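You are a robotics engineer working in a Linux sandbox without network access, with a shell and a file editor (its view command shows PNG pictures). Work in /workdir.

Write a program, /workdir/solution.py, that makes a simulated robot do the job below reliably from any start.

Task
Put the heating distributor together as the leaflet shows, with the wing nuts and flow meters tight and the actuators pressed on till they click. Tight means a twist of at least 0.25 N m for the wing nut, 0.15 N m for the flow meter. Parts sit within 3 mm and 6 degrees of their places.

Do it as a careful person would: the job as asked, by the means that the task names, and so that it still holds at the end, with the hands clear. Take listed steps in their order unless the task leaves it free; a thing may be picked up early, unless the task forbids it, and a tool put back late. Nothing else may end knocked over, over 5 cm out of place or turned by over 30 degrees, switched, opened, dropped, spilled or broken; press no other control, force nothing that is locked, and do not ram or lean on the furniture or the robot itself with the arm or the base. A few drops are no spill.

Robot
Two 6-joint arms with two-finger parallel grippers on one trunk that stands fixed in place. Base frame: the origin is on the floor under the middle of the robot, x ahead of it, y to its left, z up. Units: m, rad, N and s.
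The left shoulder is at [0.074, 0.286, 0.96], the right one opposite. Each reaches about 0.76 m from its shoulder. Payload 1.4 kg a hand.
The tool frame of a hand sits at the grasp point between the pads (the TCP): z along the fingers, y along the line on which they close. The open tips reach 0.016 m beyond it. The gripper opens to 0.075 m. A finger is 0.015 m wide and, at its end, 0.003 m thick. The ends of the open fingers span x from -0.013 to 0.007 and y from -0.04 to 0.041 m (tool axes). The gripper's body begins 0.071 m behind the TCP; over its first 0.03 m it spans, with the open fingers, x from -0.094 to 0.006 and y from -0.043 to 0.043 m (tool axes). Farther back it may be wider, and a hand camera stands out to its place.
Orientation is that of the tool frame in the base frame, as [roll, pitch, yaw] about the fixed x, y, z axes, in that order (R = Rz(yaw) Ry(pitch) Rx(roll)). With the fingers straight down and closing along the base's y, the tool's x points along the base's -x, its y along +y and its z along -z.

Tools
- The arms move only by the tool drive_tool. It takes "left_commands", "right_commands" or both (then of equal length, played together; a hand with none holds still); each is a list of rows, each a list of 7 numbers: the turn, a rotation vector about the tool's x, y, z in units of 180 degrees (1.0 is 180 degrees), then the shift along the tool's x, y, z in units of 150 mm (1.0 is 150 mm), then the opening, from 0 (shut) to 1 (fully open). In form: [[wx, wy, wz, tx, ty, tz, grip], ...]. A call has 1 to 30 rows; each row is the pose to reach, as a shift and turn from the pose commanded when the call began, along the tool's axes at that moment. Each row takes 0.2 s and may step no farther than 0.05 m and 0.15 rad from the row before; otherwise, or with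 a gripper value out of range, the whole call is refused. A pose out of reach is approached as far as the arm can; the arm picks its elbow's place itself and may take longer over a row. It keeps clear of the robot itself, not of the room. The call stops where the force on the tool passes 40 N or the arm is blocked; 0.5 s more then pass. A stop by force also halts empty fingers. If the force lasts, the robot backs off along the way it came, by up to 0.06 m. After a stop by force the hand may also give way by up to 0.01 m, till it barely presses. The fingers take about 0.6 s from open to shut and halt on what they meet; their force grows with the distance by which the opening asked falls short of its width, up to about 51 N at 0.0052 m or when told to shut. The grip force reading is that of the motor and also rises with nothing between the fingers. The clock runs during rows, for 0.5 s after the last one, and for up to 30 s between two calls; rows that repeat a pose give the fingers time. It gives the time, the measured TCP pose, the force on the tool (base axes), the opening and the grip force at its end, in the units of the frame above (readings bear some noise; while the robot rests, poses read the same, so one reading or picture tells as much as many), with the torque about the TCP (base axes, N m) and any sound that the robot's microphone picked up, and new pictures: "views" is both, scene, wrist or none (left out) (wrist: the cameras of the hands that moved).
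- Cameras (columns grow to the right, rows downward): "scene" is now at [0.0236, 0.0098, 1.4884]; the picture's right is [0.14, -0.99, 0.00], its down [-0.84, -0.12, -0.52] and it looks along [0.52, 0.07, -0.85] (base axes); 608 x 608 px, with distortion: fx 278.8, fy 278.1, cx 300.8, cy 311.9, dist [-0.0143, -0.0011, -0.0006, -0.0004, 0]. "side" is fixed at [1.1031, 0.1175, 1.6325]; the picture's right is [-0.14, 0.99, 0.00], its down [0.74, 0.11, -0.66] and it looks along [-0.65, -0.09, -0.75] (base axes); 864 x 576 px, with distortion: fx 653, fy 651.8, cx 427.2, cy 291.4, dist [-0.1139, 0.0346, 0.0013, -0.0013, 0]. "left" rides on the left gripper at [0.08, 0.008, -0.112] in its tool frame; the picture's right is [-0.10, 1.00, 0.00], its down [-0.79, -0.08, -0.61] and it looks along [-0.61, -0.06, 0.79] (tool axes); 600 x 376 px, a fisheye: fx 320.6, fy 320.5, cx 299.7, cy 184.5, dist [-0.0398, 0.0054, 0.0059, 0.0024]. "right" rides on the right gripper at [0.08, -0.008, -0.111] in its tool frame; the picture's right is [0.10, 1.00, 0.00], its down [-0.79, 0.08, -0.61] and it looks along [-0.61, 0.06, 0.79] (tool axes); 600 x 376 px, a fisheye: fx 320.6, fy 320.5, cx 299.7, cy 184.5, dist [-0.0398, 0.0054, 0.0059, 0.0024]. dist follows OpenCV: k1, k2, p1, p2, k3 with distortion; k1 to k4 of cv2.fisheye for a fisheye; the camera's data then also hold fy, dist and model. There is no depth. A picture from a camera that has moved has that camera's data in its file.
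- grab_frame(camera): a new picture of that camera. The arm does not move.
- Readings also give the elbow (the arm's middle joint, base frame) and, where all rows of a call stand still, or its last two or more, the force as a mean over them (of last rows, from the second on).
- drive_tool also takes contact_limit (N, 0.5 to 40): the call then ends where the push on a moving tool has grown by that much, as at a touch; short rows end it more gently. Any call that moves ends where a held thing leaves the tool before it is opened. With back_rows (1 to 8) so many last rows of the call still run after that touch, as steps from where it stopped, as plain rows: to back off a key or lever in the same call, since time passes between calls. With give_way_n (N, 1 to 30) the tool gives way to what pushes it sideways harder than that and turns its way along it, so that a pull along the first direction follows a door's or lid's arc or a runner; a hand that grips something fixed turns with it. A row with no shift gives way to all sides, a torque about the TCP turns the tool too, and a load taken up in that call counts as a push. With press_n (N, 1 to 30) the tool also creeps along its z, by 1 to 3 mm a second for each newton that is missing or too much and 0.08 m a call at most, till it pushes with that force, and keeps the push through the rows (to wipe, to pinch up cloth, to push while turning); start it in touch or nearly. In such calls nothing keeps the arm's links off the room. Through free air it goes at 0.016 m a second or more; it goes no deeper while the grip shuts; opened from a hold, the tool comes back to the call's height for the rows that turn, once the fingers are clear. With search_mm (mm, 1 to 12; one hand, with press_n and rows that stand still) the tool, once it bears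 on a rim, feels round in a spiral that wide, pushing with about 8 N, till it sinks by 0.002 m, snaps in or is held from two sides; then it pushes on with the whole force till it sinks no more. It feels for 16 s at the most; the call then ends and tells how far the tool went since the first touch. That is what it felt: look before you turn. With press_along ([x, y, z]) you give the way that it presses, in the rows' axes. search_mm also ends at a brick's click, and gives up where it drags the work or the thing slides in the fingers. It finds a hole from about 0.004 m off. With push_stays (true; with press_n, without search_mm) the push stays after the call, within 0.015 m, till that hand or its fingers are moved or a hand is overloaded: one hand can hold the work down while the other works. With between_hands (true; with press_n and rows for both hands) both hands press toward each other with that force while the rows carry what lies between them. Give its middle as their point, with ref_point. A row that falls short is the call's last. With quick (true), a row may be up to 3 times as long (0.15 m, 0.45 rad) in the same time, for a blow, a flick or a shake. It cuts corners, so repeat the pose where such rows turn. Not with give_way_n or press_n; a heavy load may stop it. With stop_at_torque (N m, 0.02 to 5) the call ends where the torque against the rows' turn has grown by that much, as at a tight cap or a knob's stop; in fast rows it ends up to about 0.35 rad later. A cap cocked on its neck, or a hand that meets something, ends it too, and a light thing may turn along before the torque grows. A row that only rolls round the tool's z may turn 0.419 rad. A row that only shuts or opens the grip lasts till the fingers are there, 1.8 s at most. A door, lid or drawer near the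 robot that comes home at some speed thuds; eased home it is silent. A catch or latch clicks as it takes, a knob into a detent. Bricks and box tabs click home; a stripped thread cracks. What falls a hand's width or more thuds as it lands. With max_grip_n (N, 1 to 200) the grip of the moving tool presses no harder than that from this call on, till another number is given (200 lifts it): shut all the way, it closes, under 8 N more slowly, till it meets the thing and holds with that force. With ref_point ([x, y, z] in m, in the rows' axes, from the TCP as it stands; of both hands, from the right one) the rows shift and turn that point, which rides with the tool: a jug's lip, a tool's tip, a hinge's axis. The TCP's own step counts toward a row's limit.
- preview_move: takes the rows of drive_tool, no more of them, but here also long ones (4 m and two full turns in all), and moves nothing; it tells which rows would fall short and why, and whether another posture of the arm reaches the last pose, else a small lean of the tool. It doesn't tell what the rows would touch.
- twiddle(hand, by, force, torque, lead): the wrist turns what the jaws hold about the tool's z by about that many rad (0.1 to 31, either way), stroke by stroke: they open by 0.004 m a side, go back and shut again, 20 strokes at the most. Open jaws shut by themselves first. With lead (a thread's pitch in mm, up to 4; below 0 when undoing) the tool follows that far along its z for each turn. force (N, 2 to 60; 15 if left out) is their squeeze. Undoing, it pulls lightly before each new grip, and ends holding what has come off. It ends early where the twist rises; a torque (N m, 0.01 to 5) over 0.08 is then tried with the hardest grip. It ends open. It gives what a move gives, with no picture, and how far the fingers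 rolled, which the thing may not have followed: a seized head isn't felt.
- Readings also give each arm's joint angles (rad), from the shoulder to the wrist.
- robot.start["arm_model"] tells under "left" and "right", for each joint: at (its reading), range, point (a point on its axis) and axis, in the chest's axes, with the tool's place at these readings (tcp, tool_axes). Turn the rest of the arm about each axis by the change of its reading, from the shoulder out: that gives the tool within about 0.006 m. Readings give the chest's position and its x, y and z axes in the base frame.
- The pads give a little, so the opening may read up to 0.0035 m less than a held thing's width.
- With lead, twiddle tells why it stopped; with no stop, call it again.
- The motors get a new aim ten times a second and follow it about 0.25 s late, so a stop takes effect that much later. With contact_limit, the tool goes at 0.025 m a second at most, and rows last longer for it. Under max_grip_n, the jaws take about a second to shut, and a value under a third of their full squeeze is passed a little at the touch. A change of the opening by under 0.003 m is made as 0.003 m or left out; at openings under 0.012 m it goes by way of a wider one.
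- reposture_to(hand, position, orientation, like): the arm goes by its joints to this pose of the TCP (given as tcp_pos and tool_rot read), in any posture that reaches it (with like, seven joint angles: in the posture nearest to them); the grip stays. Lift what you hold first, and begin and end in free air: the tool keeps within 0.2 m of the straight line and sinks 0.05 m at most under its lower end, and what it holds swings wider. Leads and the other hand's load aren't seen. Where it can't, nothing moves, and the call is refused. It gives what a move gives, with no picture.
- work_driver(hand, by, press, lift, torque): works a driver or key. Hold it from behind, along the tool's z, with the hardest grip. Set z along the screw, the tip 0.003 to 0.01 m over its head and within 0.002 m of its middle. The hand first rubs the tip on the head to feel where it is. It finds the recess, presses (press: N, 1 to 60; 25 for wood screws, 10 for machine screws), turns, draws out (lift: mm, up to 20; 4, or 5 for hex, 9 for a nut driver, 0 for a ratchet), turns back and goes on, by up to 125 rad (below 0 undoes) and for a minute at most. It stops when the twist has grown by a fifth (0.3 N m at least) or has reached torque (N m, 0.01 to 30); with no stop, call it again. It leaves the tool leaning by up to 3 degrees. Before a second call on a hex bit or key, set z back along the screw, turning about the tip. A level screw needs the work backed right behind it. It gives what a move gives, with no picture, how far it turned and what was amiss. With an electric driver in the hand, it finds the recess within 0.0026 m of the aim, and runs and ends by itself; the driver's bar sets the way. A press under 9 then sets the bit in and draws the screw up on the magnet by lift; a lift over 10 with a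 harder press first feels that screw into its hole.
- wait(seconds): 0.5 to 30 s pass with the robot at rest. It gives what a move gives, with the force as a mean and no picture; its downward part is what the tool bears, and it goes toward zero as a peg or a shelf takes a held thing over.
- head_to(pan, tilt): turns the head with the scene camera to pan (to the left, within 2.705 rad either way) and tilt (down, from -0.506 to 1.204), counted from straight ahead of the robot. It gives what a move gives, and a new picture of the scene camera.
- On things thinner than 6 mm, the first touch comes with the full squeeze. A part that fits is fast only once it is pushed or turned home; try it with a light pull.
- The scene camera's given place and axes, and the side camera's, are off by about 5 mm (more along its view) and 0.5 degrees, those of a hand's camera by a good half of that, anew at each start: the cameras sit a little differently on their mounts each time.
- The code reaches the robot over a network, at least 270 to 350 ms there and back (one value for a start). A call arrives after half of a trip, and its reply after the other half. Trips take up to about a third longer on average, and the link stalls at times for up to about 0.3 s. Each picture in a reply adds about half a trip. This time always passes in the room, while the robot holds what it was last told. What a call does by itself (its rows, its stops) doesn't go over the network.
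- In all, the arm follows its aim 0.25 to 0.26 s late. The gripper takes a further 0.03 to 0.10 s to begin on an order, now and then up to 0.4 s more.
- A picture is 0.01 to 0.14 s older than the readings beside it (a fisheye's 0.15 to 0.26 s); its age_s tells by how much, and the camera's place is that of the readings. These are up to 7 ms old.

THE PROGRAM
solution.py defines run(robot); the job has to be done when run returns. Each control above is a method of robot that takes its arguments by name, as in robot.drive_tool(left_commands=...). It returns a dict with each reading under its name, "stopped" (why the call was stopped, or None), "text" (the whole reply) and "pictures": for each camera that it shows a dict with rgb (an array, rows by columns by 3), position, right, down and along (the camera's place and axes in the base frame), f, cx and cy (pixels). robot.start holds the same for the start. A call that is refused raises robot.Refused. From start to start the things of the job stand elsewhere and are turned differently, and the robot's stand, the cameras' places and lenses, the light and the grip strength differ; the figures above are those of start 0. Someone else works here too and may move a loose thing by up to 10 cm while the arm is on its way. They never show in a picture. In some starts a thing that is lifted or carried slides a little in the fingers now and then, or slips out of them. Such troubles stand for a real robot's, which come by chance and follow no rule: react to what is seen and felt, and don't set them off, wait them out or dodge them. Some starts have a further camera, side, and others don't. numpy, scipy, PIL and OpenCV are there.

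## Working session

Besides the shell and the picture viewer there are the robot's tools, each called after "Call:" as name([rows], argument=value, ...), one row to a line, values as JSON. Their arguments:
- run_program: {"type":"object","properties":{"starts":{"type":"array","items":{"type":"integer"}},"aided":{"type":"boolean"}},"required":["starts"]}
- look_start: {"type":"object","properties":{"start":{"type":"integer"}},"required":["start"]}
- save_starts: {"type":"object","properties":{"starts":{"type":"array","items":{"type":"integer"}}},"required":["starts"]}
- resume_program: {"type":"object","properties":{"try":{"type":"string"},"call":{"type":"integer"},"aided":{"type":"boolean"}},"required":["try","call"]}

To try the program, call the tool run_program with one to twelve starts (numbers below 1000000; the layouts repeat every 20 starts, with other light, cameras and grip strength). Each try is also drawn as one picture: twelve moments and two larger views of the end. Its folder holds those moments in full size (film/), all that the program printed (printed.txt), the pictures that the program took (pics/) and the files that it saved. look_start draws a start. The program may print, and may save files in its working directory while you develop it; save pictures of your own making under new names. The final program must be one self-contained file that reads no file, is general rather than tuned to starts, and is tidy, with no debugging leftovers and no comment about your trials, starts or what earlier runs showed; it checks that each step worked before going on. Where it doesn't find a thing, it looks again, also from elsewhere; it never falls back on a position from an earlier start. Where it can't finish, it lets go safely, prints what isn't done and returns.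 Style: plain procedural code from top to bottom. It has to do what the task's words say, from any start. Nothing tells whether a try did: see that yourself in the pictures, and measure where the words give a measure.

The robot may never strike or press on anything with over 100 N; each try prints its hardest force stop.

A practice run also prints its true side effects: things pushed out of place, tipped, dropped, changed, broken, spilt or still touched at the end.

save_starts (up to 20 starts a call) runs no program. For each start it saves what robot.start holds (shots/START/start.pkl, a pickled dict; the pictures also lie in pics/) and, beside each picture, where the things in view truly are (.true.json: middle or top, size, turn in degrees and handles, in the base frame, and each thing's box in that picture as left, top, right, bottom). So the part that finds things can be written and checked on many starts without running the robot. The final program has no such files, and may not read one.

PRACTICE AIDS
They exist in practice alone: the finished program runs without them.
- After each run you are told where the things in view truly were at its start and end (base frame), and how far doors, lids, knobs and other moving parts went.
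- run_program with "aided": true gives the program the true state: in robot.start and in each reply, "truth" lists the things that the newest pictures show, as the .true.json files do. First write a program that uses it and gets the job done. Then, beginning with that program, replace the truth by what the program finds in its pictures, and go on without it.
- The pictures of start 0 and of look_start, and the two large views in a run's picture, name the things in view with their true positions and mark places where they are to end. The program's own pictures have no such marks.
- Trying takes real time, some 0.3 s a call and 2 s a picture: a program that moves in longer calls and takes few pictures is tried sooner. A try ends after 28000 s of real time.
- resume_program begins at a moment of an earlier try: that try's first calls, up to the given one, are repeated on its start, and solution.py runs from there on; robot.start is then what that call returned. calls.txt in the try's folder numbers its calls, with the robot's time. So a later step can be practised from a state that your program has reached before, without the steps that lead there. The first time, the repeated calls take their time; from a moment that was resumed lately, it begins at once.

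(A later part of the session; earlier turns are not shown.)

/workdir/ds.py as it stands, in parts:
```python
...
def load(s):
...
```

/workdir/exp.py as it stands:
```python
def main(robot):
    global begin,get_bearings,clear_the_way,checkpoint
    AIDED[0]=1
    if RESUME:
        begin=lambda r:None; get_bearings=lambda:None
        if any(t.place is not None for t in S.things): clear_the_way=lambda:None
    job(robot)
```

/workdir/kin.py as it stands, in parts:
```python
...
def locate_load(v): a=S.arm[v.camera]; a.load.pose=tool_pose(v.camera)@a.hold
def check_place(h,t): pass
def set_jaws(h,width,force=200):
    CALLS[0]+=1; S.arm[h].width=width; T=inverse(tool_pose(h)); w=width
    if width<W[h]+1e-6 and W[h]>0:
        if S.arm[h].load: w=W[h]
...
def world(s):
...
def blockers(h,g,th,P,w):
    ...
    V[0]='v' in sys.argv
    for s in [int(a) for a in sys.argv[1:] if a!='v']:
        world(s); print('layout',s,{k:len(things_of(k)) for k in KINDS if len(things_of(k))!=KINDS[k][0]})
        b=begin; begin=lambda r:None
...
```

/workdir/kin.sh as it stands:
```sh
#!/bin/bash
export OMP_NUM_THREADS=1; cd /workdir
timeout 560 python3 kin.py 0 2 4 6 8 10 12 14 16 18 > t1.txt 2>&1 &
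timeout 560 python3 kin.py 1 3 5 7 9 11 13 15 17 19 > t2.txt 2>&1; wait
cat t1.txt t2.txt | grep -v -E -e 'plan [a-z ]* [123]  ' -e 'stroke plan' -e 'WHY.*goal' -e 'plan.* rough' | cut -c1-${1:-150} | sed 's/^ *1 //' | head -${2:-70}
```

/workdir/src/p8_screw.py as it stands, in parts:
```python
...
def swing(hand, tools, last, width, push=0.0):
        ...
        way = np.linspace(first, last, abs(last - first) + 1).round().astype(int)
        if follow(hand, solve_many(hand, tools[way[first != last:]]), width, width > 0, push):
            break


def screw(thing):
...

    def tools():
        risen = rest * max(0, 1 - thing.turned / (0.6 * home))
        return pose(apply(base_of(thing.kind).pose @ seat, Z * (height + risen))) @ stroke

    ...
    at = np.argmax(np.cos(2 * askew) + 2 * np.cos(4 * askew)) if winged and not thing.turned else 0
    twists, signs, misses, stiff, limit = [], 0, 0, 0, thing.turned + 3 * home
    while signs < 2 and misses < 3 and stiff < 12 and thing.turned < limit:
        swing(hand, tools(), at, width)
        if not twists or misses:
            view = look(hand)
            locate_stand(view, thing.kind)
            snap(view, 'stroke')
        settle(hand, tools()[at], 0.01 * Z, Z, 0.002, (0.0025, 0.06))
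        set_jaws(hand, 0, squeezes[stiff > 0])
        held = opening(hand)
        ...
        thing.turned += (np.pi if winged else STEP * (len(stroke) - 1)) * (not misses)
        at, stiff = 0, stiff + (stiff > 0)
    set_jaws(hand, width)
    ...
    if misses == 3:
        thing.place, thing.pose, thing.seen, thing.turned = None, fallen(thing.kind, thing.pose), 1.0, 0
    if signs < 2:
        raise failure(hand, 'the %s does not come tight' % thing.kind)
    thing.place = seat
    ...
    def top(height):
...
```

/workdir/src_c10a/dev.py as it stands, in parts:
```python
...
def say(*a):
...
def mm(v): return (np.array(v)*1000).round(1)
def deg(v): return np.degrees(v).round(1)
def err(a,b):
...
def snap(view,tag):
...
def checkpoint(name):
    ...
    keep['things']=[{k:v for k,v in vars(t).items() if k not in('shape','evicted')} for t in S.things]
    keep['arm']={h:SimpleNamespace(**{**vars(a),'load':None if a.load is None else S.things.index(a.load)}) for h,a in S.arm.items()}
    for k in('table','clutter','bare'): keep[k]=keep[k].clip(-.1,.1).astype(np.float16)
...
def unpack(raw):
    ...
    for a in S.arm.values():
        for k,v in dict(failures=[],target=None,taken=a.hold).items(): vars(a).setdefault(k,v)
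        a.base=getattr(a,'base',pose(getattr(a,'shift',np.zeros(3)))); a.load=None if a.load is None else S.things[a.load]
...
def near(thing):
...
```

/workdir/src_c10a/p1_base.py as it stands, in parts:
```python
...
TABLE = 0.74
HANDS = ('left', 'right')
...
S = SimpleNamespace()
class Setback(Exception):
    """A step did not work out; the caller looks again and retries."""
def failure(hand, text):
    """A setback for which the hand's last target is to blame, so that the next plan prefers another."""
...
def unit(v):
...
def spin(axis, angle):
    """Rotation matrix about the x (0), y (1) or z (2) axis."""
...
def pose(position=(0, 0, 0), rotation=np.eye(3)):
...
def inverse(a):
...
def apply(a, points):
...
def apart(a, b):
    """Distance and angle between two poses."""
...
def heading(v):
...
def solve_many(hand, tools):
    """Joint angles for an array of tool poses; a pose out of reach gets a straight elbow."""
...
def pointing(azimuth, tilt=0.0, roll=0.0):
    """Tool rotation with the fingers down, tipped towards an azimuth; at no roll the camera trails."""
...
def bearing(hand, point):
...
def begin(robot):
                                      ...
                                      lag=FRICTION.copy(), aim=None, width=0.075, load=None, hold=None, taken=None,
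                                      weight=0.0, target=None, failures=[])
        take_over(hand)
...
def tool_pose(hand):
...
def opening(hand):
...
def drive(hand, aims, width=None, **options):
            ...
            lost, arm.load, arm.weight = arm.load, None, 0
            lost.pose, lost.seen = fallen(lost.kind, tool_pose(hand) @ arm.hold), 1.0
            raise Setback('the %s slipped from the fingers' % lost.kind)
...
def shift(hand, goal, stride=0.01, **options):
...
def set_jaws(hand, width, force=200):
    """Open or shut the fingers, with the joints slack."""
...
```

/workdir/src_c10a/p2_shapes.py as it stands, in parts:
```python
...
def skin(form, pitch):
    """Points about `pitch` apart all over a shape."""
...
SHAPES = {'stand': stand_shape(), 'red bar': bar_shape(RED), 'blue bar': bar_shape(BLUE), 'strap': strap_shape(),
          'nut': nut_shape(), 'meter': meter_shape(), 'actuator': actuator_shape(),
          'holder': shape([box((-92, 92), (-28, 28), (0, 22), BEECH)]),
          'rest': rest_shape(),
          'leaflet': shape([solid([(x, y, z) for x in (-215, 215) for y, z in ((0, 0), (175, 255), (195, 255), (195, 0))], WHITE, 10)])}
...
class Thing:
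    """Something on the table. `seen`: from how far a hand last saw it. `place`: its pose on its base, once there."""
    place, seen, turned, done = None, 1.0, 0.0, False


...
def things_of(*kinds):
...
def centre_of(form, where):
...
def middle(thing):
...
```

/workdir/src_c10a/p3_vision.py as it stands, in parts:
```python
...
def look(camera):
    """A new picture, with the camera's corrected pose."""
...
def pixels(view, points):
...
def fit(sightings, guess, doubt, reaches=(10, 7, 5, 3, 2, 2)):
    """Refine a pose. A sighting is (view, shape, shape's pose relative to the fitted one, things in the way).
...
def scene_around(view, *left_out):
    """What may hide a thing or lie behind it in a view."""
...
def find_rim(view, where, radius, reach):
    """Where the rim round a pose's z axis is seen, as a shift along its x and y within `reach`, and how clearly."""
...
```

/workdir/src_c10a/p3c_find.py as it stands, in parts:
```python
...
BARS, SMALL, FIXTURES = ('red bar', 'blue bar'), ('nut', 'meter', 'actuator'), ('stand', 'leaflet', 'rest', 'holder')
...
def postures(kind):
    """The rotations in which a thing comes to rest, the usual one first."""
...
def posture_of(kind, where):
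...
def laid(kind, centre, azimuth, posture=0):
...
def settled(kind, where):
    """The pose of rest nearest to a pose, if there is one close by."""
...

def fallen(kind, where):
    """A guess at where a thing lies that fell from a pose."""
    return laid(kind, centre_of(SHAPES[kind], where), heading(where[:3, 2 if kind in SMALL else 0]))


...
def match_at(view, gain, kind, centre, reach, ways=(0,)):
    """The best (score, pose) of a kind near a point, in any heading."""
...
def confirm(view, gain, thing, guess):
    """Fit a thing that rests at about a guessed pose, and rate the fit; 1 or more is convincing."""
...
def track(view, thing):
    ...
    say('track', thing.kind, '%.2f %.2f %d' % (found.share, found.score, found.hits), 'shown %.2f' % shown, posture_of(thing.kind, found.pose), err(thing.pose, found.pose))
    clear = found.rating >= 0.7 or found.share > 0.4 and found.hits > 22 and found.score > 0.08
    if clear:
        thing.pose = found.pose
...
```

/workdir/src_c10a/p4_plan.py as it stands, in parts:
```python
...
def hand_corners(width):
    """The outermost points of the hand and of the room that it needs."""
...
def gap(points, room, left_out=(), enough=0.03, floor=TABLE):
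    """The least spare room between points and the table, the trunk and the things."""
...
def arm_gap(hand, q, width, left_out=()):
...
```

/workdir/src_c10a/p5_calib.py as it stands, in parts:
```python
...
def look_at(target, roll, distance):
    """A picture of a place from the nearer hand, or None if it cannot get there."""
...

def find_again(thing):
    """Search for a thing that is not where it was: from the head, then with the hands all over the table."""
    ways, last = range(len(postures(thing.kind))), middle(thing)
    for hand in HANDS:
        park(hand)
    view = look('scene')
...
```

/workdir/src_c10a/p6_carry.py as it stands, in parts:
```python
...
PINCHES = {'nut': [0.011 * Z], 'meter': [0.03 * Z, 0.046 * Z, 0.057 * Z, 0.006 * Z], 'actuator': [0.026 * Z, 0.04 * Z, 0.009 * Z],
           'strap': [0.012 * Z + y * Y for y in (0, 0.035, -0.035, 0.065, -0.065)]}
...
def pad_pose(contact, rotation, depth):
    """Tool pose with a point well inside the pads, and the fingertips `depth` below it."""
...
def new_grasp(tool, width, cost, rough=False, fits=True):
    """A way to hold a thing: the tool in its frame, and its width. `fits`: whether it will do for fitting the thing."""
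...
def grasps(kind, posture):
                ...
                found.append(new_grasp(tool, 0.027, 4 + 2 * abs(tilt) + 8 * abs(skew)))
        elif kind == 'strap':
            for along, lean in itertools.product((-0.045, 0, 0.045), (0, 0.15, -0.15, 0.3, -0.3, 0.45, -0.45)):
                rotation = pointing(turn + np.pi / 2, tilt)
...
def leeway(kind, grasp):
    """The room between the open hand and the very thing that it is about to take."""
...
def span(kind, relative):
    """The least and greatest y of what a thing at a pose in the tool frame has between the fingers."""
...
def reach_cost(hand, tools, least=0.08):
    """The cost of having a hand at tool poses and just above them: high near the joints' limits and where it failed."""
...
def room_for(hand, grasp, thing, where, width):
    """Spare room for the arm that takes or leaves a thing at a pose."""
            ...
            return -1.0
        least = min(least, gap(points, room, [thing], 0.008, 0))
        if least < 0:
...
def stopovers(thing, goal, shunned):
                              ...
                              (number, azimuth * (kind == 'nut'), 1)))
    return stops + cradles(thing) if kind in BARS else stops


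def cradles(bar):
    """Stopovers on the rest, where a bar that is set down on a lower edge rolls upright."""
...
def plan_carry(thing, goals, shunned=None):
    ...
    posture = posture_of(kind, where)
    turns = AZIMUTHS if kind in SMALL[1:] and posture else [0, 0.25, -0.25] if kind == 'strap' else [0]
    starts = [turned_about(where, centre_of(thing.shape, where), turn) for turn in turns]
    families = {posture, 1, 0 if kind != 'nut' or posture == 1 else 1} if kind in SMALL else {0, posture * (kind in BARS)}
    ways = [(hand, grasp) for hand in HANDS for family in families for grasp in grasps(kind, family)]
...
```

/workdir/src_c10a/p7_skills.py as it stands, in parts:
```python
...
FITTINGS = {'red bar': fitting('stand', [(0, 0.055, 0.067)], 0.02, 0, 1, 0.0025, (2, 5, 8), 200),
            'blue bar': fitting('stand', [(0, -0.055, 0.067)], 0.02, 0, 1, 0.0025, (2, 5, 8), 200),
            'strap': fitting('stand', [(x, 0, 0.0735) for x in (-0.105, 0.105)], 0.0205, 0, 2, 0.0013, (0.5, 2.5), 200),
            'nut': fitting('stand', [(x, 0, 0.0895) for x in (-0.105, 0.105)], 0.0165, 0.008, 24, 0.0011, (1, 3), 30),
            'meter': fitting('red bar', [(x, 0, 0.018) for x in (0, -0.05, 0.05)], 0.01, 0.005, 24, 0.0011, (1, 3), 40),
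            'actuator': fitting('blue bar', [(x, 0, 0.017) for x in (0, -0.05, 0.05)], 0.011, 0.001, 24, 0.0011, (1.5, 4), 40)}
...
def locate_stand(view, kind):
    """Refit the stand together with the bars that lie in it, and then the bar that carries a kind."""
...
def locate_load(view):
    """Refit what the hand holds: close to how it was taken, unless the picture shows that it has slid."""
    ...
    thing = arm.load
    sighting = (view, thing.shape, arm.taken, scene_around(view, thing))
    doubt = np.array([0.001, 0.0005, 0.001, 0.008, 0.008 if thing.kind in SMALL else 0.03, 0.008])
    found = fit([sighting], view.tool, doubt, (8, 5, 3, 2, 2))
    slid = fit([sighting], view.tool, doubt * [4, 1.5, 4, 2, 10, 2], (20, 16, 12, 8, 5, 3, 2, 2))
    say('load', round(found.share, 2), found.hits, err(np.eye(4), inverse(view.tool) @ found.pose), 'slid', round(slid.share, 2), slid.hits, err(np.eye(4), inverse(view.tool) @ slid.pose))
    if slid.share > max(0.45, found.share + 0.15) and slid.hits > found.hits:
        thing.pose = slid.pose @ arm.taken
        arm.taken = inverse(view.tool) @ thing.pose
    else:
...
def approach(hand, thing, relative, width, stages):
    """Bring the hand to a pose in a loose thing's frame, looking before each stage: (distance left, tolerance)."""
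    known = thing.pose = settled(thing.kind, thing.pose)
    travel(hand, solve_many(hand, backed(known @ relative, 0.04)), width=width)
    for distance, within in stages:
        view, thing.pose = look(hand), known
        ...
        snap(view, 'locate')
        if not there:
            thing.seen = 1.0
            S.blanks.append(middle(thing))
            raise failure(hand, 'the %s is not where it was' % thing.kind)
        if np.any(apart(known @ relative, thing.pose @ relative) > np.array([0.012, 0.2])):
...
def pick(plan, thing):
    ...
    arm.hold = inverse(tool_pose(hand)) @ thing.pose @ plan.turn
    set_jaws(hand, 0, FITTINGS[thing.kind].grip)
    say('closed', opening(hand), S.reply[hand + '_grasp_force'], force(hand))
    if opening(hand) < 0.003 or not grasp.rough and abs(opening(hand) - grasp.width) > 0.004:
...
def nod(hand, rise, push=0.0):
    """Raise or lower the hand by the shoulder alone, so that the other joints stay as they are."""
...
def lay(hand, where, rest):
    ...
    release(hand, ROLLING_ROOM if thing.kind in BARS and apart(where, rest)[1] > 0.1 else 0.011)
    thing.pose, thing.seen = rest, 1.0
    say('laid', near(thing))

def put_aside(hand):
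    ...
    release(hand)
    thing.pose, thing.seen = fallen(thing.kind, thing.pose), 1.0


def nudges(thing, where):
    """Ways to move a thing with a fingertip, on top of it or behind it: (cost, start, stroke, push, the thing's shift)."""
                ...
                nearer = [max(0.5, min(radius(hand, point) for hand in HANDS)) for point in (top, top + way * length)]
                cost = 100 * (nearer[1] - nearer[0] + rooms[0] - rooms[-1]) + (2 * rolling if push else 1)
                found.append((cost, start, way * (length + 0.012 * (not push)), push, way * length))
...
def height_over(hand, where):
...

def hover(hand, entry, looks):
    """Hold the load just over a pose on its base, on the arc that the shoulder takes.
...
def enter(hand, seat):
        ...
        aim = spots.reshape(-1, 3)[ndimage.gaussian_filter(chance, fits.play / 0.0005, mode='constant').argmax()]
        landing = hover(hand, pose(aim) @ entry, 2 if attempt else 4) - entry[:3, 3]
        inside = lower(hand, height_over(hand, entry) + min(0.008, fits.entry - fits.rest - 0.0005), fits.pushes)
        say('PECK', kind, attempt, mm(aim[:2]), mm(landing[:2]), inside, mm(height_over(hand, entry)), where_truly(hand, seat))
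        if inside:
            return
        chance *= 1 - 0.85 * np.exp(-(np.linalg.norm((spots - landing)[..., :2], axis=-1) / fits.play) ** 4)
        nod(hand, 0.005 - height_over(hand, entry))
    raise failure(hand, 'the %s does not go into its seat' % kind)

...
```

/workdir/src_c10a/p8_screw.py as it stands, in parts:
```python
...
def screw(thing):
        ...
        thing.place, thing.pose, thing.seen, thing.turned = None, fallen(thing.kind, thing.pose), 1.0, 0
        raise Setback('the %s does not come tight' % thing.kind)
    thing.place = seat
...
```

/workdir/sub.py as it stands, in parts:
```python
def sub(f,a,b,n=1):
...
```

```bash
cd /workdir && sed -n '/^def find_rim/,/^def /p' src/p3_vision.py | cut -c1-170; cat > ed1.py <<'E'
exec(open('sub.py').read())
# screw details
sub('p8_screw.py',"""        risen = rest * max(0, 1 - thing.turned / (0.6 * home))
""","""        risen = rest * max(0, 1 - thing.turned / (0.6 * home)) - 0.002 * misses
""")
sub('p8_screw.py',"""    twists, signs, misses, stiff, limit = [], 0, 0, 0, thing.turned + 3 * home
""","")
sub('p8_screw.py',"""
    def tools():
        risen""","""    twists, signs, misses, stiff, limit = [], 0, 0, 0, thing.turned + 3 * home

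    def tools():
        risen""")
sub('p8_screw.py',"raise failure(hand, 'the %s does not come tight' % thing.kind)","raise Setback('the %s does not come tight' % thing.kind)")
sub('p8_screw.py',"at, stiff = 0, stiff + (stiff > 0)","at, stiff = 0, stiff + (stiff > 0 or thing.turned > 1.5 * home)")
# grip force
sub('p1_base.py',"weight=0.0, target=None, failures=[])","weight=0.0, squeeze=200, target=None, failures=[])")
sub('p7_skills.py',"0.0165, 0.008, 24, 0.0011, (1, 3), 30)","0.0165, 0.008, 24, 0.0011, (1, 3), 200)")
sub('p7_skills.py',"""    set_jaws(hand, 0, FITTINGS[thing.kind].grip)
    say('closed'""","""    arm.squeeze = 30 if thing.kind == 'nut' and not grasp.fits else FITTINGS[thing.kind].grip
    set_jaws(hand, 0, arm.squeeze)
    say('closed'""")
sub('p7_skills.py',"""    set_jaws(hand, 0, FITTINGS[thing.kind].grip)
    set_jaws(hand, opening(hand) + extra)""","""    set_jaws(hand, 0, arm.squeeze)
    set_jaws(hand, opening(hand) + extra)""")
# slid fit
sub('p7_skills.py',"""    sighting = (view, thing.shape, arm.taken, scene_around(view, thing))
    doubt = np.array([0.001, 0.0005, 0.001, 0.008, 0.008 if thing.kind in SMALL else 0.03, 0.008])
    found = fit([sighting], view.tool, doubt, (8, 5, 3, 2, 2))
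    slid = fit([sighting], view.tool, doubt * [4, 1.5, 4, 2, 10, 2], (20, 16, 12, 8, 5, 3, 2, 2))
""","""    others, across = scene_around(view, thing), view.tool[:3, 1]
    doubt = np.array([0.001, 0.0005, 0.001, 0.008, 0.008 if thing.kind in SMALL else 0.03, 0.008])
    found = fit([(view, thing.shape, arm.taken, others)], view.tool, doubt, (8, 5, 3, 2, 2))
    level = unit(np.cross(across, Z))
    pads = pose(apply(view.tool, 0.008 * Z), np.array([level, across, np.cross(level, across)]).T)
    between = inverse(pads) @ view.tool @ arm.taken
    slid = fit([(view, thing.shape, between, others)], pads, doubt * [0.5 if thing.kind == 'nut' else 4, 1.5, 4, 2, 10, 2],
               (20, 16, 12, 8, 5, 3, 2, 2))
""")
sub('p7_skills.py',"err(np.eye(4), inverse(view.tool) @ slid.pose))","err(pads, slid.pose))")
sub('p7_skills.py',"thing.pose = slid.pose @ arm.taken\n","thing.pose = slid.pose @ between\n")
# pivot check and wiggle
sub('p7_skills.py','''def hover(hand, entry, looks):''','''def likeness(first, second):
    """How alike the load looks in two pictures of the hand that holds it; far below 1 if it has turned in the fingers."""
    arm = S.arm[second.camera]
    spots = pixels(second, apply(second.tool @ arm.hold, skin(arm.load.shape, 0.002) * [0.9, 0.7, 0.9])).T[::-1]
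    shades = [ndimage.map_coordinates(view.linear.mean(-1), spots, order=1, mode='nearest') for view in (first, second)]
    return np.corrcoef(np.log(np.array(shades) + 0.01))[0, 1]


def side_play(hand):
    """How far the hand gets when it is moved gently from side to side."""
    tool, reached = tool_pose(hand), []
    for side in (0.006, -0.006, 0):
        shift(hand, tool @ pose(Y * side), 0.004, free=False)
        reached.append(tool_pose(hand)[:3, 3])
    say('side play', mm((reached[0] - reached[1]) @ tool[:3, 1]), mm(reached[2] - tool[:3, 3]))
    return (reached[0] - reached[1]) @ tool[:3, 1]


def hover(hand, entry, looks):''')
sub('p7_skills.py',"""        view = look(hand)
        locate_stand(view, kind)
        locate_load(view)
        snap(view, 'hover')
""","""        view = arm.view = look(hand)
        locate_stand(view, kind)
        locate_load(view)
        snap(view, 'hover')
""")
sub('p7_skills.py',"""        landing = hover(hand, pose(aim) @ entry, 2 if attempt else 4) - entry[:3, 3]
""","""        earlier, landing = arm.view, hover(hand, pose(aim) @ entry, 2 if attempt else 4) - entry[:3, 3]
        say('likeness', attempt and round(likeness(earlier, arm.view), 2))
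        if attempt and kind == 'nut' and likeness(earlier, arm.view) < 0.5:
            break
""")
sub('p7_skills.py',"""        if inside:
            return
        chance *= 1 - 0.85 * np.exp(-(np.linalg.norm((spots - landing)[..., :2], axis=-1) / fits.play) ** 4)
        nod(hand, 0.005 - height_over(hand, entry))
""","""        if inside and (kind != 'nut' or side_play(hand) < 0.007):
            return
        chance *= 1 - 0.85 * np.exp(-(np.linalg.norm((spots - landing)[..., :2], axis=-1) / fits.play) ** 4)
        nod(hand, 0.005 + 0.01 * inside - height_over(hand, entry))
        if inside:
            break
""")
sub('p1_base.py',"squeeze=200, target=None,","squeeze=200, view=None, target=None,")
sub('dev.py',"dict(failures=[],target=None,taken=a.hold)","dict(failures=[],target=None,taken=a.hold,view=None,squeeze=200)")
sub('dev.py',"{**vars(a),'load':","{**vars(a),'view':None,'load':")
# track
sub('p3c_find.py',"""    clear = found.rating >= 0.7 or found.share > 0.4 and found.hits > 22 and found.score > 0.08
""","""    close = apart(found.pose, thing.pose)[0] < 0.004 and found.hits > 25
    clear = found.rating >= 0.7 or found.share > (0.3 if close else 0.4) and found.hits > 22 and found.score > 0.08
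""")
sub('p7_skills.py',"""        if not there:
            thing.seen = 1.0
            S.blanks.append(middle(thing))
""","""        if not there and np.linalg.norm(middle(thing) - thing.doubted) > 0.008:
            thing.seen, thing.doubted = 1.0, middle(thing)
""")
sub('p7_skills.py','''looking before each stage: (distance left, tolerance)."""''','''looking before each stage: (distance left, tolerance).

    A thing that was found again just where a close picture had failed to show it is taken to be there.
    """''')
sub('p2_shapes.py',"""    place, seen, turned, done = None, 1.0, 0.0, False
""","""    place, seen, doubted, tumbled, turned, done = None, 1.0, np.zeros(3), False, 0.0, False
""")
# rolling parts
sub('p7_skills.py',"(2 * rolling if push else 1)","(6 * rolling if push else 1)")
# straps that lie the wrong way up
sub('p1_base.py',"lost.pose, lost.seen = fallen(lost.kind, tool_pose(hand) @ arm.hold), 1.0","lose(lost, tool_pose(hand) @ arm.hold)")
sub('p3c_find.py','''def fallen(kind, where):
    """A guess at where a thing lies that fell from a pose."""
    return laid(kind, centre_of(SHAPES[kind], where), heading(where[:3, 2 if kind in SMALL else 0]))
''','''def lose(thing, where):
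    """Note that a thing fell from a pose, and guess where it lies."""
    thing.pose = laid(thing.kind, centre_of(thing.shape, where), heading(where[:3, 2 if thing.kind in SMALL else 0]))
    thing.place, thing.seen, thing.tumbled, thing.turned = None, 1.0, True, 0.0
''')
sub('p7_skills.py',"    thing.pose, thing.seen = fallen(thing.kind, thing.pose), 1.0\n","    lose(thing, thing.pose)\n")
sub('p8_screw.py',"        thing.place, thing.pose, thing.seen, thing.turned = None, fallen(thing.kind, thing.pose), 1.0, 0\n","        lose(thing, thing.pose)\n")
sub('p7_skills.py',"    thing.pose, thing.seen = rest, 1.0\n","    thing.pose, thing.seen, thing.tumbled = rest, 1.0, thing.tumbled or apart(where, rest)[1] > 0.1\n")
sub('p6_carry.py',"""        elif kind == 'strap':
""","""        elif kind == 'strap' and posture:
            for end in (-0.0745, 0.0745):
                contact, depth, width = (((0, end, -0.009), 0.005, 0.022), ((0.0075, end, 0.002), 0.009, 0.015))[posture - 1]
                tool = pose(rotation=frame.T) @ pad_pose(np.array(contact), pointing(turn + np.pi / 2, tilt), depth)
                found.append(new_grasp(tool, width, 0, fits=False))
        elif kind == 'strap':
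""")
sub('p6_carry.py',"""    return stops + cradles(thing) if kind in BARS else stops
""","""            for pitch in (0.7, 0.85, 1.0, 1.15) if kind == 'strap' and posture else ():
                leaning = flat @ pose(-0.077 * Y, spin(0, pitch)) @ pose(0.077 * Y)
                stops.append((leaning, cost + 6 * pitch, flat, (number, azimuth, 0)))
    return stops + cradles(thing) if kind in BARS else stops
""")
sub('p6_carry.py',"[0, 0.25, -0.25] if kind == 'strap' else [0]","[0, 0.25, -0.25] if kind == 'strap' and not posture else [0]")
sub('p6_carry.py',"else {0, posture * (kind in BARS)}","else {0, posture}")
sub('p5_calib.py','''def find_again(thing):''','''def tell_posture(thing):
    """Find which way up a strap lies: only in its true posture do the fits from several sides agree."""
    views = [view for view in (look_at(middle(thing), roll, 0.22) for roll in (0, 1.5, -1.5)) if view]
    options = []
    for way in range(len(postures(thing.kind))) if len(views) > 1 else ():
        fits = [confirm(view, gain, thing, match_at(view, gain, thing.kind, middle(thing), 0.03, [way])[1])
                for view, gain in ((view, gains(view, thing)) for view in views)]
        sideways = [centre_of(thing.shape, found.pose) @ np.cross(Z, thing.pose[:3, 1]) for found in fits]
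        merit = np.mean([found.share + found.score for found in fits]) - 40 * min(0.015, np.ptp(sideways))
        say('posture', way, mm(np.ptp(sideways)), [(round(found.share, 2), round(float(found.score), 2)) for found in fits], round(merit, 2), near(thing))
        options.append((merit, way, max(fits, key=lambda found: found.share + found.score).pose))
    for view in views:
        snap(view, 'posture')
    if options:
        _, thing.tumbled, thing.pose = max(options, key=lambda option: option[0])


def find_again(thing):''')
sub('p9_job.py',"""        find_again(thing)

""","""        find_again(thing)
    if thing.kind == 'strap' and (thing.tumbled or posture_of(thing.kind, thing.pose)):
        tell_posture(thing)

""")
E
python3 ed1.py && grep -n 'fallen' src/*.py
```

```text
def find_rim(view, where, radius, reach):
    """Where the rim round a pose's z axis is seen, as a shift along its x and y within `reach`, and how clearly."""
    angles = np.linspace(0, 2 * np.pi, 36, endpoint=False)
    circle = radius * np.column_stack([np.cos(angles), np.sin(angles), 0 * angles])
    shifts = np.stack(np.meshgrid(*[np.arange(-r, r + 1e-6, 0.00025) for r in reach], [0]), -1).reshape(-1, 1, 3)
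    rim = pixels(view, apply(where, shifts + circle))
    normal = unit(np.roll(rim, 1, 1) - np.roll(rim, -1, 1))[..., ::-1] * [1, -1]
    shown = np.log(view.linear + 0.003).mean(2)
    inner, outer = [cv2.remap(shown, (rim + side * normal).astype(np.float32), None, cv2.INTER_LINEAR) for side in (-1.1, 1.1)]
    step = np.abs(ndimage.uniform_filter1d(outer - inner, 3, axis=1, mode='wrap'))
    clear = (step / (step + 0.3)).mean(1)
    return shifts[clear.argmax(), 0], clear.max()


def centred(view, kind, where):Traceback (most recent call last):
  File "/workdir/ed1.py", line 89, in <module>
    sub('dev.py',"dict(failures=[],target=None,taken=a.hold)","dict(failures=[],target=None,taken=a.hold,view=None,squeeze=200)")
    ~~~^^^^^^^^^^^^^^^^^^^^^^^^^^^^^^^^^^^^^^^^^^^^^^^^^^^^^^^^^^^^^^^^^^^^^^^^^^^^^^^^^^^^^^^^^^^^^^^^^^^^^^^^^^^^^^^^^^^^^^^^^^
  File "<string>", line 3, in sub
FileNotFoundError: [Errno 2] No such file or directory: 'dev.py'
```

```bash
cd /workdir && cat sub.py && python3 - <<'E'
s=open('ed1.py').read()
s="exec(open('sub.py').read())\n"+s[s.index("sub('dev.py',\"dict("):].replace("sub('dev.py'","sub('src/dev.py'")
s+='''
sub('p3_vision.py',"""    if kind != 'strap' or unit(view.pose[:3, 3] - where[:3, 3]) @ where[:3, 2] < 0.35:
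        return where
    step, clear = find_rim(view, where @ pose(0.015 * Z), 0.0047, (0.001, 0.016))""","""    facing = unit(view.pose[:3, 3] - where[:3, 3]) @ where[:3, 2]
    if kind != 'strap' or abs(facing) < 0.35:
        return where
    step, clear = find_rim(view, where @ pose(Z * (0.015 if facing > 0 else 0.012)), 0.0047, (0.001, 0.016))""")
sub('p6_carry.py',"""        cost = 4 + 3 * abs(np.sin(2 * skew))""","""        cost = 4 + 600 * (grip[2] - 0.009) + 3 * abs(np.sin(2 * skew))""")
sub('p6_carry.py',"""    for point, skew, tilt, lean in itertools.product(PINCHES[thing.kind], np.arange(24) * np.pi / 12,
                                                     np.radians(np.arange(-40, 61, 5)), (0, 0.25, -0.25)):
""","""    for point, skew, tilt, lean, grip in itertools.product(PINCHES[thing.kind], np.arange(24) * np.pi / 12, np.radians(np.arange(-40, 61, 2.5)),
                                                           (0, 0.25, -0.25), ((-0.001, 0, 0.009), (0.002, 0, 0.0125))):
""")
sub('p6_carry.py',"rotation @ (-0.001, 0, 0.009), rotation)))","rotation @ grip, rotation)))")
sub('p6_carry.py',"""    found = []
    for k in np.argsort([cost for cost, _ in options] + reach_cost(hand, np.array([tool for _, tool in options]), 0.04)):
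        cost, tool = options[k]
        if len(found) == 12 or not np.isfinite(reach_cost(hand, tool, 0.04)):
            break
""","""    found, tools = [], np.array([tool for _, tool in options])
    costs = [cost for cost, _ in options] + reach_cost(hand, tools, 0.04)
    costs[(tools[:, 2, :3] @ hand_corners(0.03).T).min(1) + tools[:, 2, 3] < TABLE - 0.002] = np.inf
    for k in np.argsort(costs)[:np.isfinite(costs).sum()]:
        cost, tool = options[k]
        if len(found) == 12:
            break
""")
'''
open('ed2.py','w').write(s)
E
python3 ed2.py && grep -n 'fallen' src/*.py; python3 build.py exp.py; ./kin.sh 150 70
```

```text
def sub(f,a,b,n=1):
    f='src/'+f if f[0]=='p' and not f.startswith('pl') else f
    s=open(f).read(); assert s.count(a)>=1,(f,a); assert n is None or s.count(a)==n,(f,a,s.count(a)); open(f,'w').write(s.replace(a,b))
layout 0 {}
  [0 3s] aside strap left False [0.37 0.22 0.74]
  [133 9s] SETBACK the nut does not go into its seat
  QUIT
  end 133 calls 9 s
layout 2 {}
  [0 2s] aside actuator left False [ 0.3738 -0.1     0.7601]
  [19 3s] aside nut right True [ 0.5853 -0.0692  0.7483]
  [178 11s] SETBACK the nut does not go into its seat
  QUIT
  end 178 calls 11 s
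layout 4 {}
  [0 4s] aside meter right True [ 0.594  -0.2323  0.7531]
  [15 7s] aside meter right True [ 0.3723 -0.316   0.7531]
  [143 16s] SETBACK the nut does not go into its seat
  QUIT
  end 143 calls 16 s
layout 6 {'holder': 0}
  [0 5s] aside meter right True [0.3723 0.004  0.7531]
  [131 11s] SETBACK the nut does not go into its seat
  QUIT
  end 131 calls 11 s
layout 8 {}
  [0 2s] aside strap left False [0.43 0.18 0.74]
  [16 3s] aside actuator right False [ 0.4731 -0.4427  0.7601]
  [33 6s] aside meter right True [ 0.522  -0.34    0.7531]
  [162 12s] SETBACK the nut does not go into its seat
  QUIT
  end 162 calls 12 s
layout 10 {}
  [0 1s] aside meter left False [ 0.324  -0.1677  0.7531]
  [19 4s] aside actuator left True [ 0.5427 -0.0731  0.7601]
  [148 9s] SETBACK the nut does not go into its seat
  QUIT
  end 148 calls 9 s
layout 12 {}
  [0 1s] aside nut left False [0.34   0.2894 0.7483]
  [16 1s] aside actuator left False [0.3137 0.38   0.7601]
  [157 10s] SETBACK the nut does not go into its seat
  QUIT
  end 157 calls 10 s
layout 14 {'holder': 0}
  [0 1s] aside meter left False [ 0.398  -0.1     0.7531]
  [132 6s] SETBACK the nut does not go into its seat
  QUIT
  end 132 calls 6 s
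layout 16 {}
  [0 2s] aside meter left False [0.458  0.22   0.7531]
  [161 8s] SETBACK the nut does not go into its seat
  QUIT
  end 161 calls 8 s
layout 18 {'holder': 0}
  [125 6s] SETBACK the nut does not go into its seat
  QUIT
  end 125 calls 6 s
layout 1 {'holder': 0}
  [109 7s] SETBACK the nut does not go into its seat
  QUIT
  end 109 calls 7 s
layout 3 {'holder': 0}
  [0 4s] aside meter right True [ 0.55   -0.052   0.7531]
  [128 8s] SETBACK the nut does not go into its seat
  QUIT
  end 128 calls 8 s
layout 5 {}
  [0 1s] aside meter left False [0.28   0.388  0.7531]
  [16 5s] aside meter right True [0.296  0.0877 0.7531]
  [37 6s] aside nut left False [0.4547 0.0108 0.7483]
  [53 7s] aside strap left False [0.28 0.54 0.74]
  [195 17s] SETBACK the nut does not go into its seat
```

```bash
cd /workdir && python3 - <<'E'
exec(open('sub.py').read())
sub('kin.py',"def check_place(h,t): pass\n","def check_place(h,t): pass\ndef side_play(h): return 0\ndef tell_posture(t): t.tumbled=False\n")
sub('kin.py',"for s in [int(a) for a in sys.argv[1:] if a!='v']:\n        world(s);","for s in [int(a) for a in sys.argv[1:] if a.isdigit()]:\n        world(s); FL=[int(a[1]) for a in sys.argv if a in('f1','f2')]\n        for t in things_of('strap')*len(FL): t.pose=laid('strap',middle(t),heading(t.pose[:3,0]),FL[0])\n        if FL: FITTINGS={k:v for k,v in FITTINGS.items() if k not in SMALL}\n        if 1:")
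E
sed -n '/^if __name__/,$p' kin.py | cut -c1-200; ./kin.sh 150 200 | grep -v aside | head -70
```

```text
if __name__=='__main__':
    V[0]='v' in sys.argv
    for s in [int(a) for a in sys.argv[1:] if a.isdigit()]:
        world(s); FL=[int(a[1]) for a in sys.argv if a in('f1','f2')]
        for t in things_of('strap')*len(FL): t.pose=laid('strap',middle(t),heading(t.pose[:3,0]),FL[0])
        if FL: FITTINGS={k:v for k,v in FITTINGS.items() if k not in SMALL}
        if 1: print('layout',s,{k:len(things_of(k)) for k in KINDS if len(things_of(k))!=KINDS[k][0]})
        b=begin; begin=lambda r:None
        try: job(S.robot)
        except Quit: print('  QUIT'); cv2.imwrite(f'v/k{s}.png',top(s))
        except Exception: print('EXC',traceback.extract_tb(sys.exc_info()[2])[-2:],sys.exc_info()[1])
        begin=b; print('  end',CALLS[0],'calls %.0f s'%(time.process_time()-T0[0]),flush=True)
layout 0 {}
EXC [<FrameSummary file src/p8_screw.py, line 96 in screw>, <FrameSummary file src/p8_screw.py, line 68 in swing>] slice indices must be integers or N
  end 135 calls 10 s
layout 2 {}
EXC [<FrameSummary file src/p8_screw.py, line 96 in screw>, <FrameSummary file src/p8_screw.py, line 68 in swing>] slice indices must be integers or N
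  end 180 calls 12 s
layout 4 {}
EXC [<FrameSummary file src/p8_screw.py, line 96 in screw>, <FrameSummary file src/p8_screw.py, line 68 in swing>] slice indices must be integers or N
  end 145 calls 17 s
layout 6 {'holder': 0}
EXC [<FrameSummary file src/p8_screw.py, line 96 in screw>, <FrameSummary file src/p8_screw.py, line 68 in swing>] slice indices must be integers or N
  end 133 calls 11 s
layout 8 {}
EXC [<FrameSummary file src/p8_screw.py, line 96 in screw>, <FrameSummary file src/p8_screw.py, line 68 in swing>] slice indices must be integers or N
  end 164 calls 12 s
layout 10 {}
EXC [<FrameSummary file src/p8_screw.py, line 96 in screw>, <FrameSummary file src/p8_screw.py, line 68 in swing>] slice indices must be integers or N
  end 150 calls 9 s
layout 12 {}
EXC [<FrameSummary file src/p8_screw.py, line 96 in screw>, <FrameSummary file src/p8_screw.py, line 68 in swing>] slice indices must be integers or N
  end 159 calls 11 s
layout 14 {'holder': 0}
EXC [<FrameSummary file src/p8_screw.py, line 96 in screw>, <FrameSummary file src/p8_screw.py, line 68 in swing>] slice indices must be integers or N
  end 134 calls 7 s
layout 16 {}
EXC [<FrameSummary file src/p8_screw.py, line 96 in screw>, <FrameSummary file src/p8_screw.py, line 68 in swing>] slice indices must be integers or N
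  end 163 calls 9 s
layout 18 {'holder': 0}
EXC [<FrameSummary file src/p8_screw.py, line 96 in screw>, <FrameSummary file src/p8_screw.py, line 68 in swing>] slice indices must be integers or N
  end 127 calls 6 s
layout 1 {'holder': 0}
EXC [<FrameSummary file src/p8_screw.py, line 96 in screw>, <FrameSummary file src/p8_screw.py, line 68 in swing>] slice indices must be integers or N
  end 111 calls 8 s
layout 3 {'holder': 0}
EXC [<FrameSummary file src/p8_screw.py, line 96 in screw>, <FrameSummary file src/p8_screw.py, line 68 in swing>] slice indices must be integers or N
  end 130 calls 9 s
layout 5 {}
EXC [<FrameSummary file src/p8_screw.py, line 96 in screw>, <FrameSummary file src/p8_screw.py, line 68 in swing>] slice indices must be integers or N
  end 197 calls 17 s
layout 7 {}
EXC [<FrameSummary file src/p8_screw.py, line 96 in screw>, <FrameSummary file src/p8_screw.py, line 68 in swing>] slice indices must be integers or N
  end 162 calls 12 s
layout 9 {}
EXC [<FrameSummary file src/p8_screw.py, line 96 in screw>, <FrameSummary file src/p8_screw.py, line 68 in swing>] slice indices must be integers or N
  end 159 calls 13 s
layout 11 {'holder': 0}
EXC [<FrameSummary file src/p8_screw.py, line 96 in screw>, <FrameSummary file src/p8_screw.py, line 68 in swing>] slice indices must be integers or N
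  end 147 calls 8 s
layout 13 {'holder': 0}
EXC [<FrameSummary file src/p8_screw.py, line 96 in screw>, <FrameSummary file src/p8_screw.py, line 68 in swing>] slice indices must be integers or N
  end 107 calls 8 s
layout 15 {}
EXC [<FrameSummary file src/p8_screw.py, line 96 in screw>, <FrameSummary file src/p8_screw.py, line 68 in swing>] slice indices must be integers or N
  end 163 calls 10 s
layout 17 {'holder': 0}
EXC [<FrameSummary file src/p8_screw.py, line 96 in screw>, <FrameSummary file src/p8_screw.py, line 68 in swing>] slice indices must be integers or N
  end 108 calls 6 s
layout 19 {}
  [16 7s] drag meter left 48/58 3 [ 0.  26.9  0. ]
EXC [<FrameSummary file src/p8_screw.py, line 96 in screw>, <FrameSummary file src/p8_screw.py, line 68 in swing>] slice indices must be integers or N
  end 158 calls 14 s
```

```bash
cd /workdir && python3 - <<'E'
exec(open('sub.py').read())
sub('p8_screw.py',"tools[way[first != last:]]","tools[way[1:] if first != last else way]")
E
cat > s4.py <<'E'
import sys; A=sys.argv[1:]; sys.argv=sys.argv[:1]
exec(open('kin.py').read().split("if __name__")[0])
world(19)
th=max(things_of('meter'),key=lambda t:middle(t)[0]); print(middle(th),deg(heading(th.pose[:3,2])),things_of('stand')[0].pose[:2,3],deg(heading(things_of('stand')[0].pose[:3,0])))
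cv2.imwrite('v/a.png',top(19,k=800)[0:400,250:900])
where=settled('meter',th.pose); axis=heading(where[:3,2]); R=[]
for hand in HANDS:
  for point,skew,tilt,lean,grip in itertools.product(PINCHES['meter']+[.061*Z,.002*Z],np.arange(48)*np.pi/24,np.radians(np.arange(35,66,2.5)),(0,.25,-.25),((-0.001, 0, 0.009), (0.002, 0, 0.0125))):
    rot=spin(2,axis+skew)@spin(0,lean)@pointing(0,tilt); tool=pose(apply(where,point)-rot@grip,rot)
    if not np.isfinite(reach_cost(hand,tool,.04)): continue
    low,high=span('meter',inverse(tool)@where); g=new_grasp(inverse(where)@tool@pose(Y*(low+high)/2),high-low,0,True)
    if g.width<.066:
        b=blockers(hand,g,th,where,g.width+.011); R.append((min(b[0],leeway('meter',g)),b[1],hand,point[2],deg(skew),deg(tilt),lean,grip[0],round(g.width,3),mm(leeway('meter',g))))
R.sort(reverse=True)
for r in R[:8]: print(mm(r[0]),*r[1:])
E
OMP_NUM_THREADS=1 timeout 500 python3 s4.py | cut -c1-150
```

```text
[0.725  0.049  0.7531] 149.0 [0.59 0.11] -90.0
-0.9 stand left 0.061 202.5 45.0 -0.25 0.002 0.015 6.8
-1.3 stand left 0.057 210.0 45.0 -0.25 0.002 0.021 6.3
-2.8 stand left 0.061 202.5 47.5 0 0.002 0.019 7.3
-2.8 stand left 0.057 187.5 47.5 0 0.002 0.016 8.0
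-3.0 stand left 0.061 210.0 45.0 -0.25 0.002 0.015 5.6
-3.1 stand left 0.061 195.0 47.5 0 0.002 0.015 7.4
-3.1 stand left 0.061 180.0 47.5 0 0.002 0.015 8.6
-3.1 stand left 0.061 187.5 47.5 0 0.002 0.015 8.3
```

View /workdir/v/a.png

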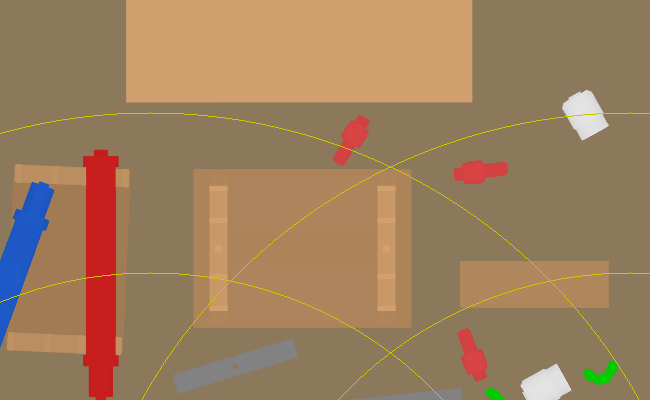

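```bash
cd /workdir && grep -E 'drag|aside|SETBACK' runs/043_start19/log.txt | cut -c1-130 | head -30; cat > s5.py <<'E'
exec(open('s4.py').read().split("cv2.imwrite")[0])
where=settled('meter',th.pose)
attitudes = np.radians(list(itertools.product(range(-120, 121, 15), range(0, 73, 3), (0, 45, -45, 90, -90, 105, -105))))
for hand in HANDS:
    rotations = np.array([pointing(bearing(hand, middle(th)) + swing, tilt, roll) for swing, tilt, roll in attitudes])
    lowest = [-0.001, 0, 0.015] - np.clip(4 * rotations[:, 2], -1, 1) * [0.0065, 0.003, 0]
    hands = np.array([pose(-rotation @ corner, rotation) for rotation, corner in zip(rotations, lowest)])
    for cost,start,stroke,push,moved in nudges(th,where):
        tools=pose(start)@hands; ok=np.isfinite(reach_cost(hand,tools,.03)+reach_cost(hand,pose(stroke)@tools,.03))
        best=(-1,None)
        for k in np.nonzero(ok)[0]:
            tool=tools[k]; stages=[(pose(stroke*j/4)@tool,[th]*bool(j or push)) for j in (0,2,4)]
            best=max(best,(min(arm_gap(hand,solve_many(hand,st),0,lo) for st,lo in stages),k))
        if best[0]>-.004: print(hand,'cost %.1f'%cost,mm(stroke)[:2],push,mm(best[0]),deg(attitudes[best[1]]))
E
OMP_NUM_THREADS=1 timeout 500 python3 s5.py | cut -c1-150 | head -40
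```

```text
[57 t173] aside meter right False [ 0.428  -0.34    0.7531]
[79 t227] drag meter left 42/54 3 [-9.7 36.3  0. ]
[91 t261] dragged ([0.734, 0.057, 0.753], -31.0, 90)
[94 t270] drag meter left 54/83 3 [-9.8 36.7  0. ]
[102 t289] dragged ([0.737, 0.056, 0.753], 149.0, 90)
[106 t300] drag meter left 48/58 3 [-36.9  -9.9   0. ]
[116 t321] dragged ([0.733, 0.059, 0.753], 152.0, 90)
[119 t330] drag meter left 54/62 3 [-10.5  39.3   0. ]
[128 t353] dragged ([0.731, 0.06, 0.753], 151.0, 90)
[133 t369] drag meter left 54/62 3 [-9.9 36.9  0. ]
[143 t391] dragged ([0.724, 0.065, 0.753], 150.0, 90)
[146 t400] drag meter left 54/62 3 [ 0.  47.5  0. ]
[158 t428] dragged ([0.734, 0.064, 0.753], 146.0, 90)
[163 t444] drag meter left 54/62 3 [-29.   0.   0.]
[173 t474] dragged ([0.727, 0.067, 0.753], -34.0, 90)
[176 t482] drag meter left 54/62 3 [ 0.  45.7  0. ]
[185 t507] dragged ([0.731, 0.07, 0.753], -34.0, 90)
[285 t707] SETBACK the strap slipped from the fingers
[293 t732] aside meter right False [0.4023 0.124  0.7531]
[314 t792] aside nut right False [0.4277 0.2187 0.742 ]
[346 t876] drag strap right 0/38 3 [-52. -30.   0.]
[359 t916] dragged None
[1402 t2862] SETBACK the nut does not come tight
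[1414 t2907] SETBACK the nut is not where it was
[1430 t2968] SETBACK there is no way to take the nut
[1430 t2968] SETBACK there is no way to take the nut
[1430 t2968] SETBACK there is no way to take the nut
[1430 t2968] SETBACK there is no way to take the nut
[1430 t2968] SETBACK there is no way to take the nut
[1430 t2968] SETBACK there is no way to take the nut
[0.725  0.049  0.7531] 149.0 [0.59 0.11] -90.0
left cost 6.2 [12.5 12.5] 3 15.0 [15. 48. 90.]
left cost 5.5 [ 7.5 13. ] 3 12.9 [15. 48. 90.]
left cost 5.1 [ 4.8 17.8] 3 16.1 [15. 45. 90.]
left cost 4.2 [ 0.  26.9] 3 10.0 [15. 45. 90.]
left cost 6.1 [ -0.  -26.9] 3 -0.6 [  0.  48. 105.]
```

```bash
cd /workdir && python3 - <<'E'
exec(open('sub.py').read())
sub('p6_carry.py',"""    for k in np.argsort(costs)[:np.isfinite(costs).sum()]:
        cost, tool = options[k]
        if len(found) == 12:
            break
        low, high = span(thing.kind, inverse(tool) @ where)
        grasp = new_grasp(inverse(where) @ tool @ pose(Y * (low + high) / 2), high - low, cost, rough=True)
        if grasp.width < 0.066 and leeway(thing.kind, grasp) > 0 and room_for(hand, grasp, thing, where, grasp.width + 0.011) >= 0:
            found.append(grasp)
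    return found
""","""    for k in np.argsort(costs)[:np.isfinite(costs).sum()]:
        cost, tool = options[k]
        if sum(room >= 0.003 for room, _ in found) == 12:
            break
        low, high = span(thing.kind, inverse(tool) @ where)
        grasp = new_grasp(inverse(where) @ tool @ pose(Y * (low + high) / 2), high - low, cost, rough=True)
        if grasp.width < 0.066 and leeway(thing.kind, grasp) > 0:
            found.append((room_for(hand, grasp, thing, where, grasp.width + 0.011), grasp))
    return [grasp for room, grasp in sorted(found, key=lambda pair: -min(pair[0], 0.003))[:12] if room >= 0]
""")
sub('p6_carry.py',"""    \"\"\"Spare room for the arm that takes or leaves a thing at a pose.\"\"\"""","""    \"\"\"Spare room for the arm that takes or leaves a thing at a pose. A rough pinch may use up some of the margin.\"\"\"""")
sub('p6_carry.py',"least = min(least, gap(points, room, [thing], 0.008, 0))","least = min(least, gap(points, room - 0.003 * grasp.rough, [thing], 0.008, 0))")
E
python3 build.py exp.py; export OMP_NUM_THREADS=1; (timeout 280 python3 kin.py 19 4 | cut -c1-140 | head -60 > t1.txt &) ; timeout 280 python3 kin.py f1 0 1 2 3 4 5 6 7 | grep -v -e 'plan [a-z]* bar' | cut -c1-140 | head -70 > t2.txt; sleep 20; cat t1.txt t2.txt
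```

```text
layout 0 {}
  [0 0s] SETBACK 'meter'
  QUIT
  end 0 calls 0 s
layout 1 {'holder': 0}
  [0 0s] SETBACK 'meter'
  QUIT
  end 0 calls 0 s
layout 2 {}
  [0 0s] SETBACK 'meter'
  QUIT
  end 0 calls 0 s
layout 3 {'holder': 0}
  [0 0s] SETBACK 'meter'
  QUIT
  end 0 calls 0 s
layout 4 {}
  [0 0s] SETBACK 'meter'
  QUIT
  end 0 calls 0 s
layout 5 {}
  [0 0s] SETBACK 'meter'
  QUIT
  end 0 calls 0 s
layout 6 {'holder': 0}
  [0 0s] SETBACK 'meter'
  QUIT
  end 0 calls 0 s
layout 7 {}
  [0 0s] SETBACK 'meter'
  QUIT
  end 0 calls 0 s
```

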